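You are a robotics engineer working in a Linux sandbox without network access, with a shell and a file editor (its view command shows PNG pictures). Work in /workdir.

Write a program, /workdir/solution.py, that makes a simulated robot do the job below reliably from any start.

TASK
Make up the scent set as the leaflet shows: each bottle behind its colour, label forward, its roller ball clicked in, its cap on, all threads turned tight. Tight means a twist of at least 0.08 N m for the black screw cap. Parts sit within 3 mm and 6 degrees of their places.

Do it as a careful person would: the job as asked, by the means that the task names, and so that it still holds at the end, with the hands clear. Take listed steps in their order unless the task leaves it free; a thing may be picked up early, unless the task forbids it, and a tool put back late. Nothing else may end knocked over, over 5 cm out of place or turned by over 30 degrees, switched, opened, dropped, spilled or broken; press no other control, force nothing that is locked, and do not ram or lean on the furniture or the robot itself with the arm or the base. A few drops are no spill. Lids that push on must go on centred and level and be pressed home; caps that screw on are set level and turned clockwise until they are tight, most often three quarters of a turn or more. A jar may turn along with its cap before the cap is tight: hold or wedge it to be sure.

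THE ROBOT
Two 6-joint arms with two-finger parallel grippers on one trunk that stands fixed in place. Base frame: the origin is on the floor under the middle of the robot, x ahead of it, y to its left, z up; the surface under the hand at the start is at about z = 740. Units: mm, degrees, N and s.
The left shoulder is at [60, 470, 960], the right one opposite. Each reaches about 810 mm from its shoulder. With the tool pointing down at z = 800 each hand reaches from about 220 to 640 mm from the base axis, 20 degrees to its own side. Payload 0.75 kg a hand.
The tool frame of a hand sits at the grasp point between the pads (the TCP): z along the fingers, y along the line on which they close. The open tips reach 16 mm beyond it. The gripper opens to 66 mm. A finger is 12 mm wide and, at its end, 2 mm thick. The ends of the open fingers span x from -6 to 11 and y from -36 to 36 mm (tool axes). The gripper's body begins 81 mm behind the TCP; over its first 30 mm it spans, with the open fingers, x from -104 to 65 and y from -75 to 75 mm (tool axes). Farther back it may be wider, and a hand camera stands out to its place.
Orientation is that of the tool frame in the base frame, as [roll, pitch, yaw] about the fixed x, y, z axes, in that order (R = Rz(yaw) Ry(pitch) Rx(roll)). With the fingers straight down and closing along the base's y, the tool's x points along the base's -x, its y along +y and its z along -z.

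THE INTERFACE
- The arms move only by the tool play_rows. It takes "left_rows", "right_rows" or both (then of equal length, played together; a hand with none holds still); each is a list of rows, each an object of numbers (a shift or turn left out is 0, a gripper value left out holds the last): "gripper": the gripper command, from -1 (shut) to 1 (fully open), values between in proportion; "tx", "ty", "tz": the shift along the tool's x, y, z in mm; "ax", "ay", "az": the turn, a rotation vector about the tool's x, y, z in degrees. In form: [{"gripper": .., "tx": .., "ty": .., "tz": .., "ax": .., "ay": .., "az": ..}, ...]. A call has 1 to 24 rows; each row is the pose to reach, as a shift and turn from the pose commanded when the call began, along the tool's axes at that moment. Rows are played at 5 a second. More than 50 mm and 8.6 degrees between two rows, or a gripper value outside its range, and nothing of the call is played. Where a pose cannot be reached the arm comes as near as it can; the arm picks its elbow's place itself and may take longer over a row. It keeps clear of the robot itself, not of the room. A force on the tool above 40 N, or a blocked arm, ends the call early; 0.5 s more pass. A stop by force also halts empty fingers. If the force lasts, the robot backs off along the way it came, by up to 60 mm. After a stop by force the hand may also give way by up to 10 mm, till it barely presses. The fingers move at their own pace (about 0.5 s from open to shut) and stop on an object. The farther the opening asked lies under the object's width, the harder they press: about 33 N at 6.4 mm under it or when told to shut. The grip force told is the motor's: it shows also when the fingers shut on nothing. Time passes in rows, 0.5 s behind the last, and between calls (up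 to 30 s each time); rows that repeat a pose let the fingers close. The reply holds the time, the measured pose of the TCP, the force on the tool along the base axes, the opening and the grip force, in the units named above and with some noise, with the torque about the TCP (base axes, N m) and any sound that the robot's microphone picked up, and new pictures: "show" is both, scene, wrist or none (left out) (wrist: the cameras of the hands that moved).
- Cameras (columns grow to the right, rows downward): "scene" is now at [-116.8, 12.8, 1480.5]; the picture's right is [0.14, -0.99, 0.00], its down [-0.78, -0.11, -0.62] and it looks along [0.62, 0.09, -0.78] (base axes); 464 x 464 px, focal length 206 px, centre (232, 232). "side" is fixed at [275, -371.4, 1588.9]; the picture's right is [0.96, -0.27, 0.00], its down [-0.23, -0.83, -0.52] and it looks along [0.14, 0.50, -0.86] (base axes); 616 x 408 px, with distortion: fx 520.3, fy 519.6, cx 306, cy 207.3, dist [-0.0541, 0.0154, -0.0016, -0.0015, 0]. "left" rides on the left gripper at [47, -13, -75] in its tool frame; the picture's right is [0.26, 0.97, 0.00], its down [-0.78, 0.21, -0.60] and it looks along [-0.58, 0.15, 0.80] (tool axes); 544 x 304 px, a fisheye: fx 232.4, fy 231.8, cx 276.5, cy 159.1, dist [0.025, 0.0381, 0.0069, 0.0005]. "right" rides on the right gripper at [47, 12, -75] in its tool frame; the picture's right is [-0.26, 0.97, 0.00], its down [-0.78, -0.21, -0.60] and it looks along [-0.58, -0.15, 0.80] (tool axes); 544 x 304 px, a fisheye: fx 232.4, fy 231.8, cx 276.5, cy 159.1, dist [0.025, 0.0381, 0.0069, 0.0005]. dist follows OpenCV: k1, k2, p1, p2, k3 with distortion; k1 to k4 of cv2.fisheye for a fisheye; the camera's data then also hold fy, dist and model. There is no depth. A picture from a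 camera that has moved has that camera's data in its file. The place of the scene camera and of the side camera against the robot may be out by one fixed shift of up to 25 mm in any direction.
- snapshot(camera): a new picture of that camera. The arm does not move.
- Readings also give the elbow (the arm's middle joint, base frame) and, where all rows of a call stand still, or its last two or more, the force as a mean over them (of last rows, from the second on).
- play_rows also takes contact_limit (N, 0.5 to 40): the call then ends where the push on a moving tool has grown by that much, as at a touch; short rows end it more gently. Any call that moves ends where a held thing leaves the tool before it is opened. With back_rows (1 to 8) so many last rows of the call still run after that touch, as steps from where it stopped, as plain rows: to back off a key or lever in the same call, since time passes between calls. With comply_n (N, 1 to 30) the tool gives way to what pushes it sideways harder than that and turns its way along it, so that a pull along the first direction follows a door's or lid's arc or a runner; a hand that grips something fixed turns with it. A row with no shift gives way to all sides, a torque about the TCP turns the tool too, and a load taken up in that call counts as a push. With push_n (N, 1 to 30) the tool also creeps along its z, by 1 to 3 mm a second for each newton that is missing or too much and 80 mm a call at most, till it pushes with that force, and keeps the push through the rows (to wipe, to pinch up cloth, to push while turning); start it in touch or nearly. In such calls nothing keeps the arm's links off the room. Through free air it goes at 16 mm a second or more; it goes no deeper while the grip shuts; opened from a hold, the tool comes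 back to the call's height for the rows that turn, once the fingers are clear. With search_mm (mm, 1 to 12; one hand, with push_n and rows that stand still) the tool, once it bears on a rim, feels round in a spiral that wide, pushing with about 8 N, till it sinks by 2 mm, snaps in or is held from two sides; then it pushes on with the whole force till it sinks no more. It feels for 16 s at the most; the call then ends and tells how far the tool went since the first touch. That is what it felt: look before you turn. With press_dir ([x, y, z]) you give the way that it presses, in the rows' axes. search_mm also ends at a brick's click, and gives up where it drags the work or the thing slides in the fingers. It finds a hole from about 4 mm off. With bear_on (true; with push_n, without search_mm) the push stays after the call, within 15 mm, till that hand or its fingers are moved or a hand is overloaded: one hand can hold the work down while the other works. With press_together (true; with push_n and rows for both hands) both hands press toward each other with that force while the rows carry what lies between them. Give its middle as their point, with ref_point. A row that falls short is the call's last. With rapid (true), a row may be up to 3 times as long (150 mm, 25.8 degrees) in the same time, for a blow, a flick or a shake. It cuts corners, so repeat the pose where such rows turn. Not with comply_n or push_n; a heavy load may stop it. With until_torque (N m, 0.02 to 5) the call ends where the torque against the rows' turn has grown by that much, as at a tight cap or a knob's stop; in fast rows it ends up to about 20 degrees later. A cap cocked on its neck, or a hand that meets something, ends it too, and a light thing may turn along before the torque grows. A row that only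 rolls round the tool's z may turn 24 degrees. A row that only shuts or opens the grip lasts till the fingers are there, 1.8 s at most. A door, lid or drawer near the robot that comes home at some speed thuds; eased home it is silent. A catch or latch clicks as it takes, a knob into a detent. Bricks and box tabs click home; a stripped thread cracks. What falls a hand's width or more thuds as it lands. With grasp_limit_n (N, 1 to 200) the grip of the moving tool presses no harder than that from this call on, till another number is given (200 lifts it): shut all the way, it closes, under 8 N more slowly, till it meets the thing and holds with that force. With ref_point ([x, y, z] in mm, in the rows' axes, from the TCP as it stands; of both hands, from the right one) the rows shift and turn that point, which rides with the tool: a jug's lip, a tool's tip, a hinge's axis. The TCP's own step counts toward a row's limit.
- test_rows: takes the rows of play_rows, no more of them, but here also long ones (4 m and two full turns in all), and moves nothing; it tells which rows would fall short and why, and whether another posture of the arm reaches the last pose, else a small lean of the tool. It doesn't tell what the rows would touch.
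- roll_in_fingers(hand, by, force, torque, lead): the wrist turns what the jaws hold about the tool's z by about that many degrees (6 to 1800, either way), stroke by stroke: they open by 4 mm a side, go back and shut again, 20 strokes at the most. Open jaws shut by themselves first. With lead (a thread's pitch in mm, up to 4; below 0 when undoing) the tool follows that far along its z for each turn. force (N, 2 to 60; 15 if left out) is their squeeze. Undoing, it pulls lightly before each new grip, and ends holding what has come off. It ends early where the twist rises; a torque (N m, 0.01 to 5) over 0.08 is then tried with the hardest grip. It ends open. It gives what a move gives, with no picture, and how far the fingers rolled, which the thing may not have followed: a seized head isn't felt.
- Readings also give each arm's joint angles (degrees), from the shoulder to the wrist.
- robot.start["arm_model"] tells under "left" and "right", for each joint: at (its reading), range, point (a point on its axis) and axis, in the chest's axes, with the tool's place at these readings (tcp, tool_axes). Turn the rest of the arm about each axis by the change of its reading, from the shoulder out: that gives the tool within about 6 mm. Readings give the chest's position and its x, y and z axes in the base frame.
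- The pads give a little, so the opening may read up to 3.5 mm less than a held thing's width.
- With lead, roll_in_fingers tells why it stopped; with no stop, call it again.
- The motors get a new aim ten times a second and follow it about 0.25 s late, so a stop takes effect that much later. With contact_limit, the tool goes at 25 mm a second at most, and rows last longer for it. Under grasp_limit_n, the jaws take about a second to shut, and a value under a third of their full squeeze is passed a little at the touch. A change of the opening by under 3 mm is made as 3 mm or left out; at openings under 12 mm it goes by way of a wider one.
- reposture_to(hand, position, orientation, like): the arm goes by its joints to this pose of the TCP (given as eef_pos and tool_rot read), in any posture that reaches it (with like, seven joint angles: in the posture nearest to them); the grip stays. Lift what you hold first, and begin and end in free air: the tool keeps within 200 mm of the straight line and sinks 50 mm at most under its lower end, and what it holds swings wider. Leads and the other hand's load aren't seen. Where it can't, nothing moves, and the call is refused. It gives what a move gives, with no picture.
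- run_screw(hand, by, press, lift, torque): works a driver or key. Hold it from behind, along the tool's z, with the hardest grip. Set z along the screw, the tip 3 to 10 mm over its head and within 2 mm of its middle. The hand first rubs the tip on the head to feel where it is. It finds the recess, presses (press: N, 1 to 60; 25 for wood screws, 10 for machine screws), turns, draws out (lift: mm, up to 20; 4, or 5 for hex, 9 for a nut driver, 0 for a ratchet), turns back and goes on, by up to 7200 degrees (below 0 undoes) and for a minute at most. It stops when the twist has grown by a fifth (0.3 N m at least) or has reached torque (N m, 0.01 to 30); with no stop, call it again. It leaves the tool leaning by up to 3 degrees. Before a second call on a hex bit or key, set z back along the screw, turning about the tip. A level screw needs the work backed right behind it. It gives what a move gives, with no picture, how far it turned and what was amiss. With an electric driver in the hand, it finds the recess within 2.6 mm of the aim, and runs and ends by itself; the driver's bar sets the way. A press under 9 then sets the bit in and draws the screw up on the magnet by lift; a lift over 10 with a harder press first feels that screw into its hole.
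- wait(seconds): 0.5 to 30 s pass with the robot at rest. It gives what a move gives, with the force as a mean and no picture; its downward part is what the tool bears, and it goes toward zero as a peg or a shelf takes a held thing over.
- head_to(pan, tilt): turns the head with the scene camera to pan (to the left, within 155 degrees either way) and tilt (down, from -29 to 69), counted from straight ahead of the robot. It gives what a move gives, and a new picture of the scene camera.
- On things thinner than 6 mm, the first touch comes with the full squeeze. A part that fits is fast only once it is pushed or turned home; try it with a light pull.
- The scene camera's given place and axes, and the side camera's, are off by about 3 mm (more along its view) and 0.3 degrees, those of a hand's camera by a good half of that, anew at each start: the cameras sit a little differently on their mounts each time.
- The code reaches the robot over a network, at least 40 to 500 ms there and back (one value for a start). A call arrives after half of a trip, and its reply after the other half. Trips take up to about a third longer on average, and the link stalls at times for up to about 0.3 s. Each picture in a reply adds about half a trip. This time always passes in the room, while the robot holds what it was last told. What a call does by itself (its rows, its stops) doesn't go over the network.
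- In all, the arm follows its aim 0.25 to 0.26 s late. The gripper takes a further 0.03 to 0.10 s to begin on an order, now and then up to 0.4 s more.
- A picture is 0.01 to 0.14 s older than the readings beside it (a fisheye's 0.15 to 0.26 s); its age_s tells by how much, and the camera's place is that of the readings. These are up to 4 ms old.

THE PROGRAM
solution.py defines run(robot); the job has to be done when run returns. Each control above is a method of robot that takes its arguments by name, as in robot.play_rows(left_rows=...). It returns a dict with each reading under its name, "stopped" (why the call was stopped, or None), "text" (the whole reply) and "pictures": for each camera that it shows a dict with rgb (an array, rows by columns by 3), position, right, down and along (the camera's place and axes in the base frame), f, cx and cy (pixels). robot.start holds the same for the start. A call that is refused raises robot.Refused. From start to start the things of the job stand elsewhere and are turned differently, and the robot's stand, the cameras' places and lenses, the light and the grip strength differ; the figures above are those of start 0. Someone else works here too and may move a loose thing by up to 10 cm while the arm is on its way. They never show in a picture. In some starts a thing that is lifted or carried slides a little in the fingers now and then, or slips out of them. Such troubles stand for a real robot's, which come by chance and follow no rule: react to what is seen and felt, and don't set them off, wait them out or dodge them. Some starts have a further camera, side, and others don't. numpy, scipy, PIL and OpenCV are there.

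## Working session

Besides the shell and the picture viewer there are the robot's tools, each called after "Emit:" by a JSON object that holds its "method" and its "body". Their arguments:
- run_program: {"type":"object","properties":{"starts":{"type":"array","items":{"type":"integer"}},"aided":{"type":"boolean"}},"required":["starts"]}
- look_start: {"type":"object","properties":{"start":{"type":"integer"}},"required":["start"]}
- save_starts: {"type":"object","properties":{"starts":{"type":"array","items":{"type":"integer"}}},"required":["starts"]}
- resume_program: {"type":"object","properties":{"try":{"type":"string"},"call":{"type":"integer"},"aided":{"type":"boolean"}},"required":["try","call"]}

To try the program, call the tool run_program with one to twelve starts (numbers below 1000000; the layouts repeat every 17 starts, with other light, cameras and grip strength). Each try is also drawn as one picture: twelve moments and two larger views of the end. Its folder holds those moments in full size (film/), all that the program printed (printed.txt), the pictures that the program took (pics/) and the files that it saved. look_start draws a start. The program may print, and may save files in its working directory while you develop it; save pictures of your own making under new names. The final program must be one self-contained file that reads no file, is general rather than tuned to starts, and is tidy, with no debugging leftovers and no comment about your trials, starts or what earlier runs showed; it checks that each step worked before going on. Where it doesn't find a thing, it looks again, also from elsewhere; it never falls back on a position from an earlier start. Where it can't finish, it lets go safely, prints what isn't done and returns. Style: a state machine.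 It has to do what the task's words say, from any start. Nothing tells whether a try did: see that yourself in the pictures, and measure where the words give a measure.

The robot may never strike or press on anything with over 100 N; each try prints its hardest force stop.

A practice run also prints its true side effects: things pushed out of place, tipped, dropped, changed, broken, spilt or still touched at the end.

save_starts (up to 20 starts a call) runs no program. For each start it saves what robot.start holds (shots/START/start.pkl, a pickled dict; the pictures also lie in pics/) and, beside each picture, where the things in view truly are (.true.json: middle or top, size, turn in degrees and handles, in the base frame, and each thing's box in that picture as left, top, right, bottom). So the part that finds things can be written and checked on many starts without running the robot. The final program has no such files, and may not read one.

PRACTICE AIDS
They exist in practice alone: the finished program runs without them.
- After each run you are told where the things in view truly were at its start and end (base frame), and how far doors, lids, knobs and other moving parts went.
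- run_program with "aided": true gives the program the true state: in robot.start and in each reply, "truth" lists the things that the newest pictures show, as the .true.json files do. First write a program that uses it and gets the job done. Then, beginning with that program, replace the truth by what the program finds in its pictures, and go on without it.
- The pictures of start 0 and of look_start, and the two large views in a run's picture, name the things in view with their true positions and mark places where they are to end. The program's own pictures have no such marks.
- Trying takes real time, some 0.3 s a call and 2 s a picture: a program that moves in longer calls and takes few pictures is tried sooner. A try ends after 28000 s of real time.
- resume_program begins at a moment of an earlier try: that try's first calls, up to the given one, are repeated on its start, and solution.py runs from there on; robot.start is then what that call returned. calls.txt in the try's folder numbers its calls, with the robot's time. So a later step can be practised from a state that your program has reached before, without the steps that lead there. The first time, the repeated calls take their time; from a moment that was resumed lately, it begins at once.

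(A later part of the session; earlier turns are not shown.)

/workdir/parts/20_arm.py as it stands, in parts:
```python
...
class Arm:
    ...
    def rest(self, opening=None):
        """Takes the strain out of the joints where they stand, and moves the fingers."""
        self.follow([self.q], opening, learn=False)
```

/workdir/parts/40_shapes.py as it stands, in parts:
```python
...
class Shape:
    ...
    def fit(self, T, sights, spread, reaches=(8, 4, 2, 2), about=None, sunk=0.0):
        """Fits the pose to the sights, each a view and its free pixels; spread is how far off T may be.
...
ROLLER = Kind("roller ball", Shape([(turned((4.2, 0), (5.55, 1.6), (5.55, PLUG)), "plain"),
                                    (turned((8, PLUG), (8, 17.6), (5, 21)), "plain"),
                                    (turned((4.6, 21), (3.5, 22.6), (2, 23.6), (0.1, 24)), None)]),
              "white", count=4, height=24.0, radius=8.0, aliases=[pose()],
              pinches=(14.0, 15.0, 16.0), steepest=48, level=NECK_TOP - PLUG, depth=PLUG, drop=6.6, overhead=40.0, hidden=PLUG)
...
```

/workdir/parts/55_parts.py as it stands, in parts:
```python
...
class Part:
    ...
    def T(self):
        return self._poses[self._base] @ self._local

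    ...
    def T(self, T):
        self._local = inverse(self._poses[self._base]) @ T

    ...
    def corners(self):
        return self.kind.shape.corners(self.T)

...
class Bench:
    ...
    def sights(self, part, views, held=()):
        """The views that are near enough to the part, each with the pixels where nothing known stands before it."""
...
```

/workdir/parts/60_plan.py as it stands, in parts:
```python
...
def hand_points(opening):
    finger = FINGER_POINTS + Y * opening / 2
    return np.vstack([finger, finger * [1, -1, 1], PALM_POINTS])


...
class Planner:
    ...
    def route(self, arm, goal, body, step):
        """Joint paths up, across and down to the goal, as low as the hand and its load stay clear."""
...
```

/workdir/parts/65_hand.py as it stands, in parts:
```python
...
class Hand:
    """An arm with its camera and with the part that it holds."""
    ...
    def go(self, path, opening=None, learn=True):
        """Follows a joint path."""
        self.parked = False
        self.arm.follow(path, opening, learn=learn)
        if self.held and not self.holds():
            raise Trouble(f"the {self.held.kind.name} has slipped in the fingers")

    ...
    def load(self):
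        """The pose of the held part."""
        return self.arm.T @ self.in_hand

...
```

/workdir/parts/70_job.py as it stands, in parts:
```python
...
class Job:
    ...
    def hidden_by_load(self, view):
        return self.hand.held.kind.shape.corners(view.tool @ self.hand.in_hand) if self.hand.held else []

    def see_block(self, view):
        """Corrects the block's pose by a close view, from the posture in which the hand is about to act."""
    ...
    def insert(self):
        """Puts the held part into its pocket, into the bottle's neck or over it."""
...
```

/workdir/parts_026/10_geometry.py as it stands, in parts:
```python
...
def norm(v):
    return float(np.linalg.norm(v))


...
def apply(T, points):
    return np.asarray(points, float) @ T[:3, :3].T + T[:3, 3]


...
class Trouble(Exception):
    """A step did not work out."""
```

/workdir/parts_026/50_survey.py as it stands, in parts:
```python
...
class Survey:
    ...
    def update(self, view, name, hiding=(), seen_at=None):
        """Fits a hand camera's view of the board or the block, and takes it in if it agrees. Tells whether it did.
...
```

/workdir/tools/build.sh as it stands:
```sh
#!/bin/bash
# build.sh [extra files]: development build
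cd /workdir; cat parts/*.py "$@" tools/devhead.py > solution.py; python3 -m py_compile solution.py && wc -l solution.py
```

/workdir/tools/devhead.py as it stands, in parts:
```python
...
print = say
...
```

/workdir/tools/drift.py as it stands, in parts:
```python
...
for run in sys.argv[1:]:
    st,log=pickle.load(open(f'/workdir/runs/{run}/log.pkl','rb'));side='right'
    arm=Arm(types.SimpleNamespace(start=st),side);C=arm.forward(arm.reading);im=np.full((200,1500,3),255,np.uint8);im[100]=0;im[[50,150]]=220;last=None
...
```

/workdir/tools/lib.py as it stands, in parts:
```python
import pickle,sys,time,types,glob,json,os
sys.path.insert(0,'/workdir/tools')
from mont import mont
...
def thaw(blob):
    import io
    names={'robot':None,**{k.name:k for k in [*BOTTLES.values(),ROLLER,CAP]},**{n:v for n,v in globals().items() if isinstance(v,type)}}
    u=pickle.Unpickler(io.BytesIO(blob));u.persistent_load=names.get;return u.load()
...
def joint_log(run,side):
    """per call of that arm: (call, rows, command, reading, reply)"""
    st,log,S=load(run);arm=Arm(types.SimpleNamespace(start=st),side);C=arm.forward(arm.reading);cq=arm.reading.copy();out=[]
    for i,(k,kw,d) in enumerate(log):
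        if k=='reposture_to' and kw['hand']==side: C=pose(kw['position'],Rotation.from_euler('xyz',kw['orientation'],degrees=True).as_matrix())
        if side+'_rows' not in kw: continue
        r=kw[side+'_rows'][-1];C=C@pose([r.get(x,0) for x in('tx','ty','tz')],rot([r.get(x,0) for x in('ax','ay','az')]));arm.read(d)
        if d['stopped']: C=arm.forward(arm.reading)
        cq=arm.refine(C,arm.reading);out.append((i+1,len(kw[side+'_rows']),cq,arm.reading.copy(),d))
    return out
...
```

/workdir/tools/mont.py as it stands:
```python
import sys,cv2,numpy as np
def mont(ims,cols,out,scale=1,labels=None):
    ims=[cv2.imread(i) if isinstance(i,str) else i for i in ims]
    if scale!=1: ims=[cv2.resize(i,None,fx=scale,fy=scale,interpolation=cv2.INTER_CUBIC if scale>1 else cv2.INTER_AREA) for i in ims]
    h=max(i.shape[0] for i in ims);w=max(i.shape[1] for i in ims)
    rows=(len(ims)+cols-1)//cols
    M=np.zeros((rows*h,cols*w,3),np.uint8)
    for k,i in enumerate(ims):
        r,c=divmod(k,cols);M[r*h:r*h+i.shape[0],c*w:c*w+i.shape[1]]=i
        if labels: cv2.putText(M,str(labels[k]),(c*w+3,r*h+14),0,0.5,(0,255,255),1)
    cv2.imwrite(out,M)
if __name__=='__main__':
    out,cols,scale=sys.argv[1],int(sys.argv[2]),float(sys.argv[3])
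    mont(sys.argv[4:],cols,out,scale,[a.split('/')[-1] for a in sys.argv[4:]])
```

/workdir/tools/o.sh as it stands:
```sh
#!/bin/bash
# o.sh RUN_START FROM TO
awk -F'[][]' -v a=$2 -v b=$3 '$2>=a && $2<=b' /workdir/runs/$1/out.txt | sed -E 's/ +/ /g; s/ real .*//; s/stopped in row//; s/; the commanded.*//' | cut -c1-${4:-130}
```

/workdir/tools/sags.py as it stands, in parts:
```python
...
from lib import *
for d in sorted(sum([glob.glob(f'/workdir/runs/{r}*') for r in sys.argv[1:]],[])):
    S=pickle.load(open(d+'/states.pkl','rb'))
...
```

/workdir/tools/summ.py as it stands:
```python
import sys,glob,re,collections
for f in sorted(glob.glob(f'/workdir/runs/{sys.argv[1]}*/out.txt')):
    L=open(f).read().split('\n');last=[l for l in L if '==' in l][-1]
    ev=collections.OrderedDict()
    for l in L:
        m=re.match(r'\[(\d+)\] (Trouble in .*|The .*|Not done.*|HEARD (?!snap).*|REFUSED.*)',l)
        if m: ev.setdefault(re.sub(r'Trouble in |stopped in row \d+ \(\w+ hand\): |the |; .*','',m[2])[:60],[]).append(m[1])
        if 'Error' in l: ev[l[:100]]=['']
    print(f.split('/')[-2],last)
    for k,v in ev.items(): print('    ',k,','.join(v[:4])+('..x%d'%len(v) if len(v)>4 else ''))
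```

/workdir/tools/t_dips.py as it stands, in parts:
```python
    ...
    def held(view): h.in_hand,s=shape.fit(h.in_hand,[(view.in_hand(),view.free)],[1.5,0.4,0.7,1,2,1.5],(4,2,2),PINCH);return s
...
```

```bash
cd /workdir && cat > exp/drop.py <<'E'

STOP_TIME = 2600
_travel = Hand.travel
_plan = {}
def _dropping_travel(self, goal, opening=None):
    if not _plan:
        rng = np.random.default_rng(int(abs(sum(self.arm.robot.start["left_eef_pos"]) * 10)) + int(self.arm.robot.start["pictures"]["left"]["rgb"].sum()))
        _plan.update({k: [int(rng.integers(0, 4)), float(rng.uniform(0.0, 1.0))] for k in ("bottle", "ball", "cap")})
        print("DROP PLAN", _plan)
    if self.held:
        entry = _plan[self.held.kind.name.split()[-1]]
        entry[0] -= 1
        if entry[0] == -1:
            body = np.vstack([hand_points(self.arm.width)] + self.held.kind.shape.corners(self.in_hand))
            up, across, down = self.planner.route(self.arm, goal, body, 25.0)
            path = up + across
            self.go(path[:max(1, int(len(path) * entry[1]))])
            print("DROPPING", self.held.kind.name, self.load[:3, 3])
            self.arm.rest(self.arm.width + 8); self.arm.rest(0)
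            raise Trouble("test drop")
    return _travel(self, goal, opening)
Hand.travel = _dropping_travel
E
tools/build.sh exp/drop.py
```

```text
2261 solution.py
```

Emit:
{"method": "run_program", "body": {"starts": [187,190,203,205,209], "aided": true}}

```text
start 187: the program ran to its end; ended at 1016 s after 543 calls; force stops 0; side effects: none; picture: runs/030_start187/film.png
truly, at the start (base frame, mm): marble tester block middle [440.0, 109.0, 769.0], turned 13.0 degrees; pink scent bottle middle [420.0, 325.0, 790.0], turned -96.0 degrees; green scent bottle middle [500.0, 266.0, 790.0], turned 153.0 degrees; purple scent bottle middle [405.0, 269.0, 790.0], turned 75.0 degrees; orange scent bottle middle [510.0, 327.0, 790.0], turned -93.0 degrees; roller ball middle [408.0, -105.0, 768.0], turned -89.0 degrees; black screw cap middle [401.0, -170.0, 769.0], turned -89.0 degrees; roller ball middle [452.0, -104.0, 768.0], turned -89.0 degrees; black screw cap middle [451.0, -181.0, 769.0], turned -89.0 degrees; roller ball middle [496.0, -103.0, 768.0], turned -89.0 degrees; black screw cap middle [501.0, -168.0, 769.0], turned -89.0 degrees; roller ball middle [540.0, -102.0, 768.0], turned -89.0 degrees; black screw cap middle [551.0, -179.0, 769.0], turned -89.0 degrees; blue work board middle [470.0, 76.0, 752.0], turned -89.0 degrees; scent set leaflet middle [707.0, 86.0, 873.0], turned -83.0 degrees
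truly, at the end (base frame, mm): marble tester block middle [268.0, -22.0, 757.0], turned 88.0 degrees; pink scent bottle middle [257.0, -104.0, 787.0], turned 86.0 degrees; green scent bottle middle [258.0, -49.0, 787.0], turned 86.0 degrees; purple scent bottle middle [359.0, 105.0, 763.0], turned 141.0 degrees; orange scent bottle middle [261.0, 61.0, 787.0], turned 86.0 degrees; roller ball middle [257.0, -104.0, 829.0], turned -26.0 degrees; black screw cap middle [257.0, -104.0, 829.0], turned 162.0 degrees; roller ball middle [258.0, -49.0, 829.0], turned 162.0 degrees; black screw cap middle [258.0, -49.0, 829.0], turned -178.0 degrees; roller ball middle [261.0, 61.0, 829.0], turned 12.0 degrees; black screw cap middle [261.0, 61.0, 829.0], turned 131.0 degrees; roller ball middle [537.0, -105.0, 768.0], turned -89.0 degrees; black screw cap middle [548.0, -181.0, 769.0], turned -89.0 degrees; towel middle [640.0, 516.0, 766.0], its own corners [[648.0, 424.0, 743.0], [702.0, 512.0, 743.0], [690.0, 630.0, 743.0], [588.0, 437.0, 773.0]], 20% lying open; yellow t-shirt middle [702.0, -384.0, 778.0], its own corners (two of the hem, then the upper outer ends) [[784.0, -374.0, 745.0], [713.0, -387.0, 745.0], [656.0, -282.0, 745.0], [761.0, -457.0, 745.0]], the middle of its top edge [617.0, -362.0, 747.0], 20% lying open; white washing tub middle [705.0, -374.0, 775.0], turned 91.0 degrees

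start 190: the program ran to its end; ended at 1033 s after 589 calls; force stops 0; side effects: scent roller2 is still touched; picture: runs/030_start190/film.png
truly, at the start (base frame, mm): marble tester block middle [453.0, 154.0, 769.0], turned -143.0 degrees; pink scent bottle middle [426.0, 367.0, 790.0], turned 53.0 degrees; green scent bottle middle [522.0, 305.0, 790.0], turned 70.0 degrees; purple scent bottle middle [444.0, 307.0, 790.0], turned -79.0 degrees; orange scent bottle middle [532.0, 385.0, 790.0], turned -92.0 degrees; roller ball middle [434.0, -49.0, 768.0], turned -88.0 degrees; black screw cap middle [426.0, -114.0, 769.0], turned -88.0 degrees; roller ball middle [478.0, -47.0, 768.0], turned -88.0 degrees; black screw cap middle [477.0, -124.0, 769.0], turned -88.0 degrees; roller ball middle [522.0, -46.0, 768.0], turned -88.0 degrees; black screw cap middle [526.0, -111.0, 769.0], turned -88.0 degrees; roller ball middle [566.0, -45.0, 768.0], turned -88.0 degrees; black screw cap middle [577.0, -121.0, 769.0], turned -88.0 degrees; blue work board middle [494.0, 133.0, 752.0], turned -88.0 degrees
truly, at the end (base frame, mm): marble tester block middle [262.0, -27.0, 757.0], turned -94.0 degrees; pink scent bottle middle [277.0, 55.0, 787.0], turned -97.0 degrees; green scent bottle middle [273.0, 0.0, 787.0], turned -97.0 degrees; purple scent bottle middle [269.0, -55.0, 787.0], turned -96.0 degrees; orange scent bottle middle [265.0, -110.0, 787.0], turned -94.0 degrees; roller ball middle [277.0, 55.0, 829.0], turned -3.0 degrees; black screw cap middle [277.0, 55.0, 829.0], turned 130.0 degrees; roller ball middle [273.0, 0.0, 829.0], turned 11.0 degrees; black screw cap middle [273.0, 0.0, 829.0], turned 129.0 degrees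; roller ball middle [107.0, -55.0, 148.0], turned -87.0 degrees; black screw cap middle [269.0, -55.0, 829.0], turned 123.0 degrees; roller ball middle [269.0, -55.0, 829.0], turned 70.0 degrees; black screw cap middle [576.0, -122.0, 769.0], turned -88.0 degrees; towel middle [661.0, 575.0, 766.0], its own corners [[669.0, 482.0, 743.0], [723.0, 571.0, 743.0], [710.0, 688.0, 743.0], [610.0, 495.0, 773.0]], 20% lying open; blue work board middle [494.0, 133.0, 752.0], turned -88.0 degrees

start 203: the program ran to its end; ended at 802 s after 501 calls; force stops 0; side effects: none; picture: runs/030_start203/film.png
truly, at the start (base frame, mm): marble tester block middle [432.0, 160.0, 769.0], turned -121.0 degrees; pink scent bottle middle [468.0, 393.0, 790.0], turned -98.0 degrees; green scent bottle middle [561.0, 304.0, 790.0], turned 115.0 degrees; purple scent bottle middle [467.0, 318.0, 790.0], turned -82.0 degrees; orange scent bottle middle [558.0, 391.0, 790.0], turned -95.0 degrees; roller ball middle [438.0, -37.0, 768.0], turned -91.0 degrees; black screw cap middle [427.0, -102.0, 769.0], turned -91.0 degrees; roller ball middle [482.0, -38.0, 768.0], turned -91.0 degrees; black screw cap middle [477.0, -115.0, 769.0], turned -91.0 degrees; roller ball middle [526.0, -39.0, 768.0], turned -91.0 degrees; black screw cap middle [527.0, -104.0, 769.0], turned -91.0 degrees; roller ball middle [570.0, -40.0, 768.0], turned -91.0 degrees; black screw cap middle [577.0, -117.0, 769.0], turned -91.0 degrees; blue work board middle [508.0, 142.0, 752.0], turned -91.0 degrees; scent set leaflet middle [722.0, 214.0, 873.0], turned -90.0 degrees
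truly, at the end (base frame, mm): marble tester block middle [266.0, -21.0, 757.0], turned -90.0 degrees; pink scent bottle middle [275.0, 61.0, 787.0], turned -93.0 degrees; green scent bottle middle [275.0, 6.0, 788.0], turned -91.0 degrees; purple scent bottle middle [275.0, -49.0, 787.0], turned -92.0 degrees; orange scent bottle middle [276.0, -104.0, 788.0], turned -90.0 degrees; roller ball middle [275.0, 61.0, 829.0], turned -3.0 degrees; black screw cap middle [275.0, 61.0, 829.0], turned 145.0 degrees; roller ball middle [275.0, 6.0, 829.0], turned 13.0 degrees; black screw cap middle [275.0, 6.0, 829.0], turned 132.0 degrees; roller ball middle [559.0, -78.0, 761.0], turned -136.0 degrees; black screw cap middle [275.0, -49.0, 829.0], turned 115.0 degrees; roller ball middle [275.0, -49.0, 829.0], turned 47.0 degrees; black screw cap middle [576.0, -119.0, 769.0], turned -91.0 degrees; blue work board middle [507.0, 140.0, 752.0], turned -91.0 degrees

start 205: the program ran to its end; ended at 2236 s after 900 calls; force stops 0; side effects: none; picture: runs/030_start205/film.png
truly, at the start (base frame, mm): marble tester block middle [476.0, 85.0, 769.0], turned 153.0 degrees; pink scent bottle middle [474.0, 265.0, 790.0], turned -101.0 degrees; green scent bottle middle [558.0, 184.0, 790.0], turned -89.0 degrees; purple scent bottle middle [468.0, 190.0, 790.0], turned -85.0 degrees; orange scent bottle middle [564.0, 259.0, 790.0], turned -98.0 degrees; roller ball middle [421.0, -162.0, 768.0], turned -94.0 degrees; black screw cap middle [407.0, -226.0, 769.0], turned -94.0 degrees; roller ball middle [465.0, -165.0, 768.0], turned -94.0 degrees; black screw cap middle [456.0, -242.0, 769.0], turned -94.0 degrees; roller ball middle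 [509.0, -169.0, 768.0], turned -94.0 degrees; black screw cap middle [507.0, -234.0, 769.0], turned -94.0 degrees; roller ball middle [553.0, -172.0, 768.0], turned -94.0 degrees; black screw cap middle [556.0, -249.0, 769.0], turned -94.0 degrees; blue work board middle [500.0, 13.0, 752.0], turned -94.0 degrees
truly, at the end (base frame, mm): marble tester block middle [262.0, -22.0, 757.0], turned 93.0 degrees; pink scent bottle middle [257.0, -105.0, 787.0], turned 90.0 degrees; green scent bottle middle [255.0, -50.0, 787.0], turned 90.0 degrees; purple scent bottle middle [327.0, 78.0, 767.0], turned 179.0 degrees; orange scent bottle middle [249.0, 60.0, 787.0], turned 90.0 degrees; roller ball middle [257.0, -105.0, 829.0], turned -34.0 degrees; black screw cap middle [257.0, -105.0, 829.0], turned 177.0 degrees; roller ball middle [401.0, -75.0, 763.0], turned -85.0 degrees; black screw cap middle [330.0, -510.0, 753.0], turned -98.0 degrees; roller ball middle [255.0, -50.0, 829.0], turned 161.0 degrees; black screw cap middle [255.0, -50.0, 829.0], turned 176.0 degrees; roller ball middle [249.0, 60.0, 829.0], turned -3.0 degrees; black screw cap middle [249.0, 60.0, 829.0], turned 162.0 degrees; yellow t-shirt middle [686.0, -468.0, 778.0], its own corners (two of the hem, then the upper outer ends) [[769.0, -465.0, 745.0], [697.0, -472.0, 745.0], [650.0, -362.0, 745.0], [739.0, -546.0, 745.0]], the middle of its top edge [604.0, -437.0, 747.0], 20% lying open; white washing tub middle [691.0, -458.0, 775.0], turned 86.0 degrees; towel middle [712.0, 434.0, 766.0], its own corners [[710.0, 341.0, 743.0], [773.0, 424.0, 743.0], [772.0, 542.0, 743.0], [653.0, 361.0, 773.0]], 20% lying open

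start 209: the program ran to its end; ended at 1389 s after 744 calls; force stops 0; side effects: none; picture: runs/030_start209/film.png
truly, at the start (base frame, mm): marble tester block middle [419.0, 76.0, 770.0], turned -112.0 degrees; pink scent bottle middle [433.0, 325.0, 790.0], turned -95.0 degrees; green scent bottle middle [516.0, 249.0, 790.0], turned 27.0 degrees; purple scent bottle middle [436.0, 250.0, 790.0], turned -79.0 degrees; orange scent bottle middle [517.0, 347.0, 790.0], turned -115.0 degrees; roller ball middle [428.0, -106.0, 768.0], turned -88.0 degrees; black screw cap middle [422.0, -171.0, 769.0], turned -88.0 degrees; roller ball middle [472.0, -104.0, 768.0], turned -88.0 degrees; black screw cap middle [472.0, -181.0, 769.0], turned -88.0 degrees; roller ball middle [516.0, -102.0, 768.0], turned -88.0 degrees; black screw cap middle [522.0, -167.0, 769.0], turned -88.0 degrees; roller ball middle [560.0, -101.0, 768.0], turned -88.0 degrees; black screw cap middle [572.0, -177.0, 769.0], turned -88.0 degrees; blue work board middle [487.0, 77.0, 752.0], turned -88.0 degrees
truly, at the end (base frame, mm): marble tester block middle [268.0, -18.0, 757.0], turned -88.0 degrees; pink scent bottle middle [274.0, 64.0, 787.0], turned -91.0 degrees; green scent bottle middle [276.0, 9.0, 787.0], turned -91.0 degrees; purple scent bottle middle [277.0, -46.0, 787.0], turned -91.0 degrees; orange scent bottle middle [280.0, -101.0, 788.0], turned -88.0 degrees; roller ball middle [274.0, 64.0, 829.0], turned 46.0 degrees; black screw cap middle [347.0, -56.0, 753.0], turned 59.0 degrees; roller ball middle [276.0, 9.0, 829.0], turned 33.0 degrees; black screw cap middle [274.0, 64.0, 829.0], turned 122.0 degrees; roller ball middle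 [277.0, -46.0, 829.0], turned -150.0 degrees; black screw cap middle [276.0, 9.0, 829.0], turned 135.0 degrees; roller ball middle [280.0, -101.0, 829.0], turned 91.0 degrees; black screw cap middle [277.0, -46.0, 829.0], turned 167.0 degrees; towel middle [650.0, 519.0, 766.0], its own corners [[659.0, 427.0, 743.0], [712.0, 516.0, 743.0], [698.0, 634.0, 743.0], [600.0, 440.0, 773.0]], 20% lying open
```

```bash
cd /workdir; ls runs/030_start187 | head; python3 tools/summ.py 030 | cut -c1-160 | head -70; grep -E "DROPPING|Traceback" runs/030_*/out.txt | cut -c1-130
```

```text
calls.txt
film
film.png
log.pkl
out.txt
pics
printed.txt
solution.py
states.pkl
030_start187 [542] == finish orange t=1011 real 1429 cpu 28
     insert: test drop 150,220,368
     The purple bottle is not where it was. 153
     examine: it is not clear which way purple bottle faces 179,180,181,182..x7
     The roller ball is not where it was. 223
     The cap is not where it was. 371
     Not done for purple bottle: standing it in its pocket, click 543
030_start190 [588] == finish purple t=1028 real 1664 cpu 42
     insert: test drop 175,298
     The orange bottle is not where it was. 178
     The roller ball is not where it was. 301,363
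     HEARD thud 361
     fetch: roller ball is out of reach 409,410,411,412..x8
     Not done for orange bottle: clicking its roller ball in, scr 589
030_start203 [500] == finish purple t=796 real 1256 cpu 27
     insert: test drop 111,272
     The roller ball is not where it was. 275
     fetch: roller ball is out of reach 314,315,316,317..x8
     Not done for orange bottle: clicking its roller ball in, scr 501
030_start205 [899] == finish orange t=2230 real 3047 cpu 78
     insert: test drop 143,586,719
     The purple bottle is not where it was. 146,255,377,485
     find: no purple bottle is to be seen 195,245,303,353..x7
     The roller ball is not where it was. 589
     HEARD thud 718
     The cap is not where it was. 722
     Not done for purple bottle: standing it in its pocket, click 900
030_start209 [742] == finish orange t=1382 real 2055 cpu 42
     insert: test drop 108,304,540
     The green bottle is not where it was. 111
     insert: roller ball does not go into its place 276,446,471,491
     The roller ball is not where it was. 307
     insert: block is not where it was 361
     The cap is not where it was. 543
     examine: it is not clear which way cap faces 680,737,738,739..x9
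     Not done for orange bottle: screwing its cap tight. 744
runs/030_start187/out.txt:[148] DROPPING purple bottle [324.73  73.34 791.43]
runs/030_start187/out.txt:[218] DROPPING roller ball [299.31 -95.57 833.44]
runs/030_start187/out.txt:[366] DROPPING cap [340.5  -95.08 824.33]
runs/030_start190/out.txt:[173] DROPPING orange bottle [506.59 183.51 820.35]
runs/030_start190/out.txt:[296] DROPPING roller ball [487.94 -38.   789.56]
runs/030_start203/out.txt:[109] DROPPING green bottle [515.42 213.47 781.48]
runs/030_start203/out.txt:[270] DROPPING roller ball [474.46 -38.88 789.85]
runs/030_start205/out.txt:[141] DROPPING purple bottle [339.73  59.97 786.95]
runs/030_start205/out.txt:[584] DROPPING roller ball [ 455.89 -149.38  790.03]
runs/030_start205/out.txt:[717] DROPPING cap [322.62 -84.12 845.74]
runs/030_start209/out.txt:[106] DROPPING green bottle [422.63 115.58 787.14]
runs/030_start209/out.txt:[302] DROPPING roller ball [297.36 -37.53 849.98]
runs/030_start209/out.txt:[538] DROPPING cap [296.73  43.8  856.52]
```

```bash
cd /workdir && cat > tools/fate.py <<'E'
# fate.py RUN_START kindword from to : the program's finds beside the truth of the parts of that kind that are not at rest in known places
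import sys; sys.path.insert(0,'/workdir/tools')
from lib import *
import re
run,word,a,b=sys.argv[1],sys.argv[2],int(sys.argv[3]),int(sys.argv[4])
st,log=pickle.load(open(f'/workdir/runs/{run}/log.pkl','rb'))
ev=[];seen=[(t['centre'],t.get('tilt')) for t in st['truth'] if word in t['name']]
for c in range(1,b+1):
    for t in log[c-1][2].get('truth',[]) if c<=len(log) else []:
        if word in t['name'] and not any(norm(np.subtract(t['centre'],s))<5 and abs(t.get('tilt')-u)<10 for s,u in seen):
            seen.append((t['centre'],t.get('tilt')))
            if c>=a: ev.append((c,f"   TRUTH {t['centre']} tilt {t.get('tilt')} yaw {t.get('yaw')}"))
last=''
for l in open(f'/workdir/runs/{run}/out.txt'):
    m=re.match(r'\[(\d+)\]\s+(.*)',l)
    if m and a<=int(m[1])<=b and re.match('found|see |Trouble|took|examine|DROP|HEARD|== set_down|== insert',m[2]) and m[2]!=last: ev.append((int(m[1]),re.sub(r'\s+',' ',m[2])[:100]));last=m[2]
for c,t in sorted(ev,key=lambda e:e[0]): print(c,t)
E
python3 tools/fate.py 030_start187 purple 148 190; echo; python3 tools/fate.py 030_start205 purple 141 260;echo; python3 tools/fate.py 030_start190 roller 296 412 | head -40; echo; python3 tools/fate.py 030_start203 roller 270 318; echo;  python3 tools/fate.py 030_start209 screw 538 740 | head -30
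```

```text
148 DROPPING purple bottle [324.73 73.34 791.43]
150 Trouble in insert: test drop
155    TRUTH [364.0, 106.0, 764.0] tilt 78 yaw 139.0
173 found purple bottle [362.9 107.18 767.26] 90 [ 0. 0. -1. -0.59]
175 see purple bottle 0.56 [-10.79 7.23 -0.16 0.16 -0.11 -14.83]
175 examine [ 0.29 -2. -0.59 0. ]
177 see purple bottle 0.63 [ 2.26 -0.83 -2.25 -0.15 -0.22 -0.26]
177 examine [ 0. -0.22 -3. -0.59]
179 see purple bottle 0.67 [ 1.99 -1.91 -1.12 -0.05 -0.41 2.22]
179 examine [ 0. -0.81 -4. -0.59]
179 Trouble in examine: it is not clear which way the purple bottle faces
180 examine [ 0. -0.81 -4. -0.59]
180 Trouble in examine: it is not clear which way the purple bottle faces
181 examine [ 0. -0.81 -4. -0.59]
181 Trouble in examine: it is not clear which way the purple bottle faces
182 examine [ 0. -0.81 -4. -0.59]
182 Trouble in examine: it is not clear which way the purple bottle faces
183 examine [ 0. -0.81 -4. -0.59]
183 Trouble in examine: it is not clear which way the purple bottle faces
184 examine [ 0. -0.81 -4. -0.59]
184 Trouble in examine: it is not clear which way the purple bottle faces
185 examine [ 0. -0.81 -4. -0.59]
185 Trouble in examine: it is not clear which way the purple bottle faces
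188 see orange bottle 0.94 [-1.74 -0.09 0.15 0. -0. -1.16]

141 DROPPING purple bottle [339.73 59.97 786.95]
143 Trouble in insert: test drop
149    TRUTH [327.0, 78.0, 767.0] tilt 65 yaw 179.0
195 Trouble in find: no purple bottle is to be seen
253 found purple bottle [330.07 67.17 754.33] 90 [0. 0. 0. 0.]
255 see purple bottle 0.39 [ 1.92 0.85 0.57 0.13 -0.09 -3.86]

296 DROPPING roller ball [487.94 -38. 789.56]
298 Trouble in insert: test drop
304    TRUTH [485.0, -43.0, 776.0] tilt 0 yaw -123.0
308 found roller ball [486.86 -34.66 772.54] 90 [0.]
310 see roller ball 1.0 [-2.16 -0.3 -0.53 0. 0. -0. ]
316 took roller ball right 14.5 [-4.88 -0.04 24.46] [-4.69 -0. 25.79]
317 == insert purple t=517 real 752 cpu 22
320    TRUTH [286.0, -58.0, 870.0] tilt 1 yaw 72.0
322    TRUTH [269.0, -54.0, 837.0] tilt 1 yaw 72.0
330    TRUTH [268.0, -55.0, 830.0] tilt 0 yaw 72.0
336 HEARD snap
343 see roller ball 0.67 [-0.61 3.68 0.59 0.05 -0.01 -1.24]
352 took roller ball right 14.2 [-9.51 0.09 22.38] [-9.4 0. 22.37]
353 == insert orange t=569 real 821 cpu 23
355    TRUTH [270.0, -111.0, 878.0] tilt 91 yaw 85.0
357    TRUTH [267.0, -109.0, 849.0] tilt 91 yaw 85.0
361 HEARD thud
363    TRUTH [107.0, -55.0, 148.0] tilt 90 yaw -87.0
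409 found roller ball [616.44 321.01 748.37] 90 [0.]
409 Trouble in fetch: the roller ball is out of reach

270 DROPPING roller ball [474.46 -38.88 789.85]
272 Trouble in insert: test drop
277    TRUTH [558.0, -78.0, 761.0] tilt 90 yaw -136.0
281 found roller ball [558.37 -77.5 761.14] 90 [0.]
283 see roller ball 1.0 [-2.41 -2.24 -0.28 0. -0. 0. ]
291 took roller ball right 14.6 [-8.68 -0.1 29.13] [-4.69 -0. 25.79]
292 == insert purple t=447 real 699 cpu 19
295    TRUTH [297.0, -53.0, 869.0] tilt 2 yaw 45.0
297    TRUTH [275.0, -48.0, 846.0] tilt 2 yaw 45.0
303    TRUTH [275.0, -49.0, 830.0] tilt 0 yaw 50.0
310 HEARD snap
314 Trouble in fetch: the roller ball is out of reach

538 DROPPING cap [296.73 43.8 856.52]
540 Trouble in insert: test drop
546    TRUTH [347.0, -56.0, 753.0] tilt 90 yaw 59.0
550 found cap [349.16 -59.84 750.21] 90 [0. 0.]
553 see cap 0.95 [-3.67 -0.4 0.37 -0. 0. -0. ]
556 took cap right 23.9 [ 4.87 0.09 30.56] [ 4.74 -0. 30.61]
557 == insert pink t=1015 real 1381 cpu 37
559    TRUTH [272.0, 63.0, 883.0] tilt 1 yaw -55.0
561    TRUTH [277.0, 63.0, 859.0] tilt 2 yaw -56.0
571    TRUTH [274.0, 64.0, 837.0] tilt 0 yaw -55.0
595    TRUTH [273.0, 64.0, 831.0] tilt 0 yaw 26.0
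611 see cap 0.98 [-4.03 -0.8 -0.08 -0. 0. 0. ]
615 took cap right 23.4 [ 4.93 0.04 30.04] [ 4.74 0. 30.61]
616 == insert green t=1137 real 1604 cpu 39
618    TRUTH [278.0, 6.0, 884.0] tilt 0 yaw -42.0
620    TRUTH [276.0, 9.0, 862.0] tilt 2 yaw -42.0
627    TRUTH [276.0, 10.0, 837.0] tilt 0 yaw -42.0
651    TRUTH [275.0, 10.0, 831.0] tilt 0 yaw 41.0
680 examine [0. 0.]
680 Trouble in examine: it is not clear which way the cap faces
684 see cap 1.0 [-5.19 -1.28 0.69 -0. 0. -0. ]
688 took cap right 23.4 [ 8.08 0.02 29.71] [ 8.32 0. 29.44]
689 == insert purple t=1274 real 1847 cpu 40
691    TRUTH [280.0, -48.0, 886.0] tilt 1 yaw -11.0
693    TRUTH [279.0, -45.0, 857.0] tilt 2 yaw -11.0
700    TRUTH [277.0, -45.0, 837.0] tilt 0 yaw -11.0
725    TRUTH [277.0, -46.0, 831.0] tilt 0 yaw 72.0
737 examine [0. 0.]
737 Trouble in examine: it is not clear which way the cap faces
738 examine [0. 0.]
```

```bash
cd /workdir && tools/o.sh 030_start190 352 362 | cut -c1-100 | head; tools/o.sh 030_start209 240 530 | grep -E "dipped|took|Trouble|HEARD" | cut -c1-100 | head -44; python3 - <<'E'
import sys; sys.path.insert(0,'/workdir/tools')
from lib import *
import re
# truth of the held roller against the bottle at each look before a dip
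for run,a,b in (('030_start209',240,530),('029_start194',215,430)):
    st,log=pickle.load(open(f'/workdir/runs/{run}/log.pkl','rb'));out=[]
    for c in range(a,b):
        tr=log[c-1][2].get('truth',[])
        r=[t for t in tr if 'roller' in t['name'] and 836<t['centre'][2]<860]
        if r:
            bt=min([t for t in tr if 'bottle' in t['name']],key=lambda t:norm(np.subtract(t['centre'],r[0]['centre'])))
            out.append(f"{c}:{(np.subtract(r[0]['centre'],bt['centre'])-[0,0,50]).astype(int).tolist()}t{r[0]['tilt']}".replace(' ',''))
    print(run,' '.join(out))
E
grep -A8 -h "== click_roller" runs/030_start*/out.txt | grep press | awk '$(NF)<9 || $(NF-1)<9' | cut -c1-80 | head -24
```

```text
[352] took roller ball right 14.2 [-9.51 0.09 22.38] [-9.4 0. 22.37]
[353] == insert orange t=569
[355] held 0.55 0.55 [-1.56 -0.27 -0.3 0.03 -0.09 0.13]
[355] block 0.95 [ 0.86 -0.2 0.22 0. -0. -0.22]
[355] stack orange bottle 0.75 [-1.74 -0.2 0. ]
[357] held 0.45 0.45 [-0.16 -0.06 -0.08 0.02 -0.09 0.07]
[358] dipped [-0.65 -1. -7.84] 4.6 49
[361] HEARD thud
[361] == click_roller orange t=581
[240] dipped [ 0.44 -0.57 -5.87] 4.2 12
[244] HEARD snap
[257] took roller ball right 14.6 [-3.08 0.16 26.96] [-1.91 0. 26.69]
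[266] dipped [ 0.5 1.07 -0.05] 13.5 13
[269] dipped [0.85 1.7 0.4 ] 11.6 12
[273] dipped [-0.25 1.24 0.3 ] 13.0 12
[276] dipped [-0.39 1.68 0.09] 10.8 12
[276] Trouble in insert: the roller ball does not go into its place
[284] dipped [-0.05 -1.6 -6.22] 5.8 10
[287] HEARD snap
[299] took roller ball right 14.3 [-2.86 0.04 27.03] [-1.91 -0. 26.69]
[304] Trouble in insert: test drop
[341] took roller ball left 14.3 [-12.73 -0.1 14.53] [-12.92 0. 14.46]
[356] took roller ball left 14.3 [11.05 0.07 22.6 ] [11.4 0. 22.37]
[361] Trouble in insert: the block is not where it was
[395] took roller ball left 14.6 [-1.76 0.04 27.22] [-1.91 -0. 26.69]
[403] dipped [ 0. 1.35 -6.64] 3.2 11
[406] HEARD snap
[419] took roller ball right 14.3 [-4.59 0.08 25.81] [-4.69 -0. 25.79]
[427] dipped [ 1.14 -1.36 -2.03] 13.9 23
[433] dipped [1.22 0.82 0.64] 17.5 22
[443] dipped [ 0.19 0.41 -0.23] 13.0 24
[446] dipped [-1. -0.56 -0.04] 14.1 24
[446] Trouble in insert: the roller ball does not go into its place
[452] dipped [ 0.92 -0.58 -0.58] 13.3 25
[463] dipped [-0.87 1.97 0.52] 13.9 25
[466] dipped [-0.44 1.77 -0.02] 14.2 25
[471] dipped [-1.25 0.85 -0.29] 13.0 25
[471] Trouble in insert: the roller ball does not go into its place
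[479] dipped [-0.3 -1.16 -0.43] 14.6 25
[482] dipped [0.83 1.16 0.29] 12.8 25
[487] dipped [-0.9 0.53 -0.15] 13.5 25
[491] dipped [2.27 0.38 0.22] 15.2 25
[491] Trouble in insert: the roller ball does not go into its place
[508] took roller ball right 14.3 [-0.69 -0.05 27.01] [-1.91 0. 26.69]
[517] dipped [-0.34 0.16 0. ] 11.9 11
[520] dipped [-0.07 0.43 -0.31] 11.6 11
[523] dipped [ 0.13 -2.45 -6.13] 3.5 12
[527] HEARD snap
030_start209 264:[0,2,4]t2 268:[0,2,4]t3 271:[0,2,6]t3 275:[-2,2,5]t3 281:[-1,-1,3]t2 402:[-1,-1,6]t2 425:[-2,1,5]t1 429:[-1,2,4]t13 435:[1,1,2]t12 445:[-1,2,5]t12 451:[0,2,4]t12 454:[0,3,4]t11 465:[-1,4,3]t11 468:[-1,4,5]t11 476:[0,2,7]t11 481:[0,3,4]t11 484:[-1,2,4]t11 489:[4,3,5]t12 514:[-1,1,2]t2 519:[0,1,5]t2 522:[1,1,5]t2
029_start194 218:[-1,-11,15]t2 220:[-1,-3,0]t1 231:[1,-1,6]t1 242:[0,0,5]t10 253:[-1,0,6]t1 259:[-1,-1,5]t2 270:[-3,1,7]t1 275:[-3,-1,6]t1 312:[-1,-1,0]t1 345:[-1,0,5]t1 348:[0,0,7]t1 352:[0,0,6]t1 355:[-1,1,5]t1 361:[-3,1,5]t1 366:[0,0,6]t1 369:[1,-1,6]t1 372:[2,-2,4]t1 383:[-1,2,4]t1 386:[1,2,4]t1 393:[-1,2,5]t1 397:[2,-1,9]t1 427:[-2,-2,0]t2
[248]   press [-0.03  0.33 -0.22] 6.9 14.3 
[271]   press [ 0.1   0.53 -0.2 ] 7.4 14.3 
[294]   press [0. 0. 0.] 5.1 14.5 
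[242]   press [ 0.  -0.  -0.1] 4.2 14.5 
[273]   press [ 0.2  0.2 -0.2] 4.3 14.5 
[334]   press [ 0.59  1.06 -0.19] 6.7 4.6 
[335]   press [ 0.56  1.03 -0.69] 12.5 4.6 
[336]   press [ 1.08  0.67 -1.34] 18.8 3.2 snap
[219]   press [-0.13 -0.25 -1.91] 2.6 14.6 
[249]   press [ 0.1   0.43 -0.19] 7.2 14.6 
[308]   press [ 0.4  0.5 -0.1] 8.8 3.2 
[309]   press [ 0.86  1.12 -0.32] 16.6 3.4 
[310]   press [ 0.86  0.92 -1.12] 22.3 3.4 snap
[569]   press [ 0.  -0.1 -0.1] 6.1 14.5 
[618]   press [0. 0. 0.] 6.7 14.3 
[644]   press [0. 0. 0.] 4.7 14.5 
[241]   press [-0.  -0.1  0. ] 3.6 14.3 
[285]   press [ 0.1 -0.1 -0.1] 5.0 14.6 
[404]   press [ 0.  -0.  -0.1] 4.0 14.6 
[524]   press [0. 0. 0.] 4.4 14.3 
```

```bash
cd /workdir && cat > tools/t_bias.py <<'E'
# believed against true offset of the held roller over the neck, with and without a new fit of the block and bottle
import sys; sys.path.insert(0,'/workdir/tools')
import lib
from lib import *
lib.print=lambda *a:None
class Done(Exception): pass
class Replay:
    Refused=Done
    def __init__(s,log,i): s.log,s.i=log,i
    def __getattr__(s,name):
        def call(**kw):
            while s.log[s.i][0]=='reposture_to' and name!='reposture_to': s.i+=1
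            if name=='reposture_to' and s.log[s.i][0]!=name: return [r for _,_,r in s.log[:s.i] if 'left_eef_pos' in r][-1]
            if s.log[s.i][0]!=name: raise Done()
            s.i+=1;return s.log[s.i-1][2]
        return call
R=[];sh=Hand.see_held
def hook(self,view):
    sh(self,view)
    b=job.bench.stacks[job.colour][-1];rim=apply(b.T,Z*75)
    if self.load[2,3]-rim[2]>12: return
    tr=rp.log[rp.i-1][2].get('truth',[])
    r=[t for t in tr if 'roller' in t['name'] and 836<t['centre'][2]<860];bt=[t for t in tr if t['name'].startswith(job.colour)]
    if not r or not bt or r[0]['tilt']>5: return
    true=np.subtract(r[0]['centre'],bt[0]['centre'])-[0,0,49.5];bel=apply(self.load,Z*12)-Z*12-rim
    B0,T0=job.bench.block,b.T
    job.see_block(view);d1=b.T[:3,3]-T0[:3,3]
    s=job.bench.sights(b,[view],job.hidden_by_load(view));T,sc=b.kind.shape.fit(b.T,s,[.7,.7,0,0,0,0],(4,2,2),sunk=40);d2=T[:3,3]-T0[:3,3]
    job.survey.poses['block']=B0
    R.append((run,rp.i,true,bel,d1,d2,self.arm.T[:3,:3].copy(),self.lean,len(self.misses)))
Hand.see_held=hook
for d in sorted(sum([glob.glob(f'/workdir/runs/{r}*') for r in sys.argv[1:]],[])):
    run=os.path.basename(d);st,log,S=load(run)
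    for a,n,blob in S:
        if n!='insert': continue
        job=thaw(blob)
        if job.kind is not ROLLER: continue
        rp=job.robot=Replay(log,a)
        for arm in job.arms: arm.robot=rp;arm._own_sag=arm.sag.copy();arm.in_step=arm.in_step
        job.hand.held_width=job.hand.arm.width
        try: job.insert()
        except (Done,Trouble): pass
pickle.dump(R,open('/workdir/v/bias.pkl','wb'))
E
python3 tools/t_bias.py 028 029 030 2>&1 | tail -3; cat > tools/t_bias2.py <<'E'
import pickle,numpy as np
np.set_printoptions(precision=2,suppress=True,linewidth=170)
R=pickle.load(open('/workdir/v/bias.pkl','rb'))
e=np.array([r[2]-r[3] for r in R]);d1=np.array([r[4] for r in R]);d2=np.array([r[5] for r in R]);first=np.array([r[8]==0 for r in R])
print(len(R),first.sum())
for nm,x in(('as is',e),('block',e+d1),('bottle',e+d2)):
    for m,k in((first,'first'),(~first,'later')):
        h=np.array([[-(r[6][:2,0]@v[:2])/np.linalg.norm(r[6][:2,0]),r[6][:2,1]@v[:2]] for r,v in zip(R,x)])
        print(nm,k,'mean',x[m].mean(0),'sd',x[m].std(0),'| hand axes mean',h[m].mean(0),'sd',h[m].std(0))
print(d1.std(0),d2.std(0))
E
python3 tools/t_bias2.py
```

```text
124 85
as is first mean [ 0.16 -0.06  0.1 ] sd [0.6  0.63 1.19] | hand axes mean [-0.15 -0.12] sd [0.63 0.6 ]
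as is later mean [ 0.13 -0.13  0.42] sd [0.55 0.55 0.41] | hand axes mean [ 0.05 -0.19] sd [0.55 0.54]
block first mean [ 0.09 -0.16  0.1 ] sd [0.58 0.62 1.22] | hand axes mean [-0.2  -0.14] sd [0.62 0.56]
block later mean [ 0.19 -0.13  0.42] sd [0.6  0.74 0.5 ] | hand axes mean [ 0.04 -0.15] sd [0.72 0.65]
bottle first mean [ 0.19 -0.16  0.1 ] sd [0.61 0.6  1.22] | hand axes mean [-0.18 -0.12] sd [0.6  0.62]
bottle later mean [ 0.31 -0.04  0.42] sd [0.67 0.73 0.5 ] | hand axes mean [ 0.04 -0.13] sd [0.73 0.72]
[0.31 0.41 0.19] [0.35 0.43 0.19]
```

```bash
cd /workdir; ls; wc -l parts/*.py; cat tools/build.sh; ls exp tools
```

```text
__pycache__
exp
parts
parts_026
pics
runs
shots
solution.py
start0
tools
v
   108 parts/10_geometry.py
   267 parts/20_arm.py
   221 parts/30_vision.py
   199 parts/40_shapes.py
   133 parts/50_survey.py
   225 parts/55_parts.py
   279 parts/60_plan.py
   262 parts/65_hand.py
   489 parts/70_job.py
  2183 total
#!/bin/bash
# build.sh [extra files]: development build
cd /workdir; cat parts/*.py "$@" tools/devhead.py > solution.py; python3 -m py_compile solution.py && wc -l solution.py
exp:
base.py
body.py
common.py
drop.py
e1.py
e10.py
e2.py
e3.py
e4.py
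e5.py
e6.py
e7.py
e8.py
e9.py
resume.py
stop.py

tools:
blk0.py
build.sh
cal1.py
cal2.py
cal3.py
cal4.py
cal5.py
calls.py
carve.py
carve2.py
col.py
devhead.py
dimfit.py
dips.py
dips2.py
drift.py
fate.py
fingfit.py
jl.py
kin.py
lib.py
mk_dips.py
mk_held.py
mk_label.py
mk_stack.py
mont.py
o.sh
p_dips.py
pics.py
resume.py
sags.py
showlog.py
sub.py
summ.py
t_bias.py
t_bias2.py
t_body.py
t_body2.py
t_body3.py
t_dips.py
t_find.py
t_held.py
t_ik.py
t_ins.py
t_label.py
t_label2.py
t_mask.py
t_plan.py
t_roller.py
t_slide.py
t_steps.py
t_survey.py
top.py
vis0.py
```

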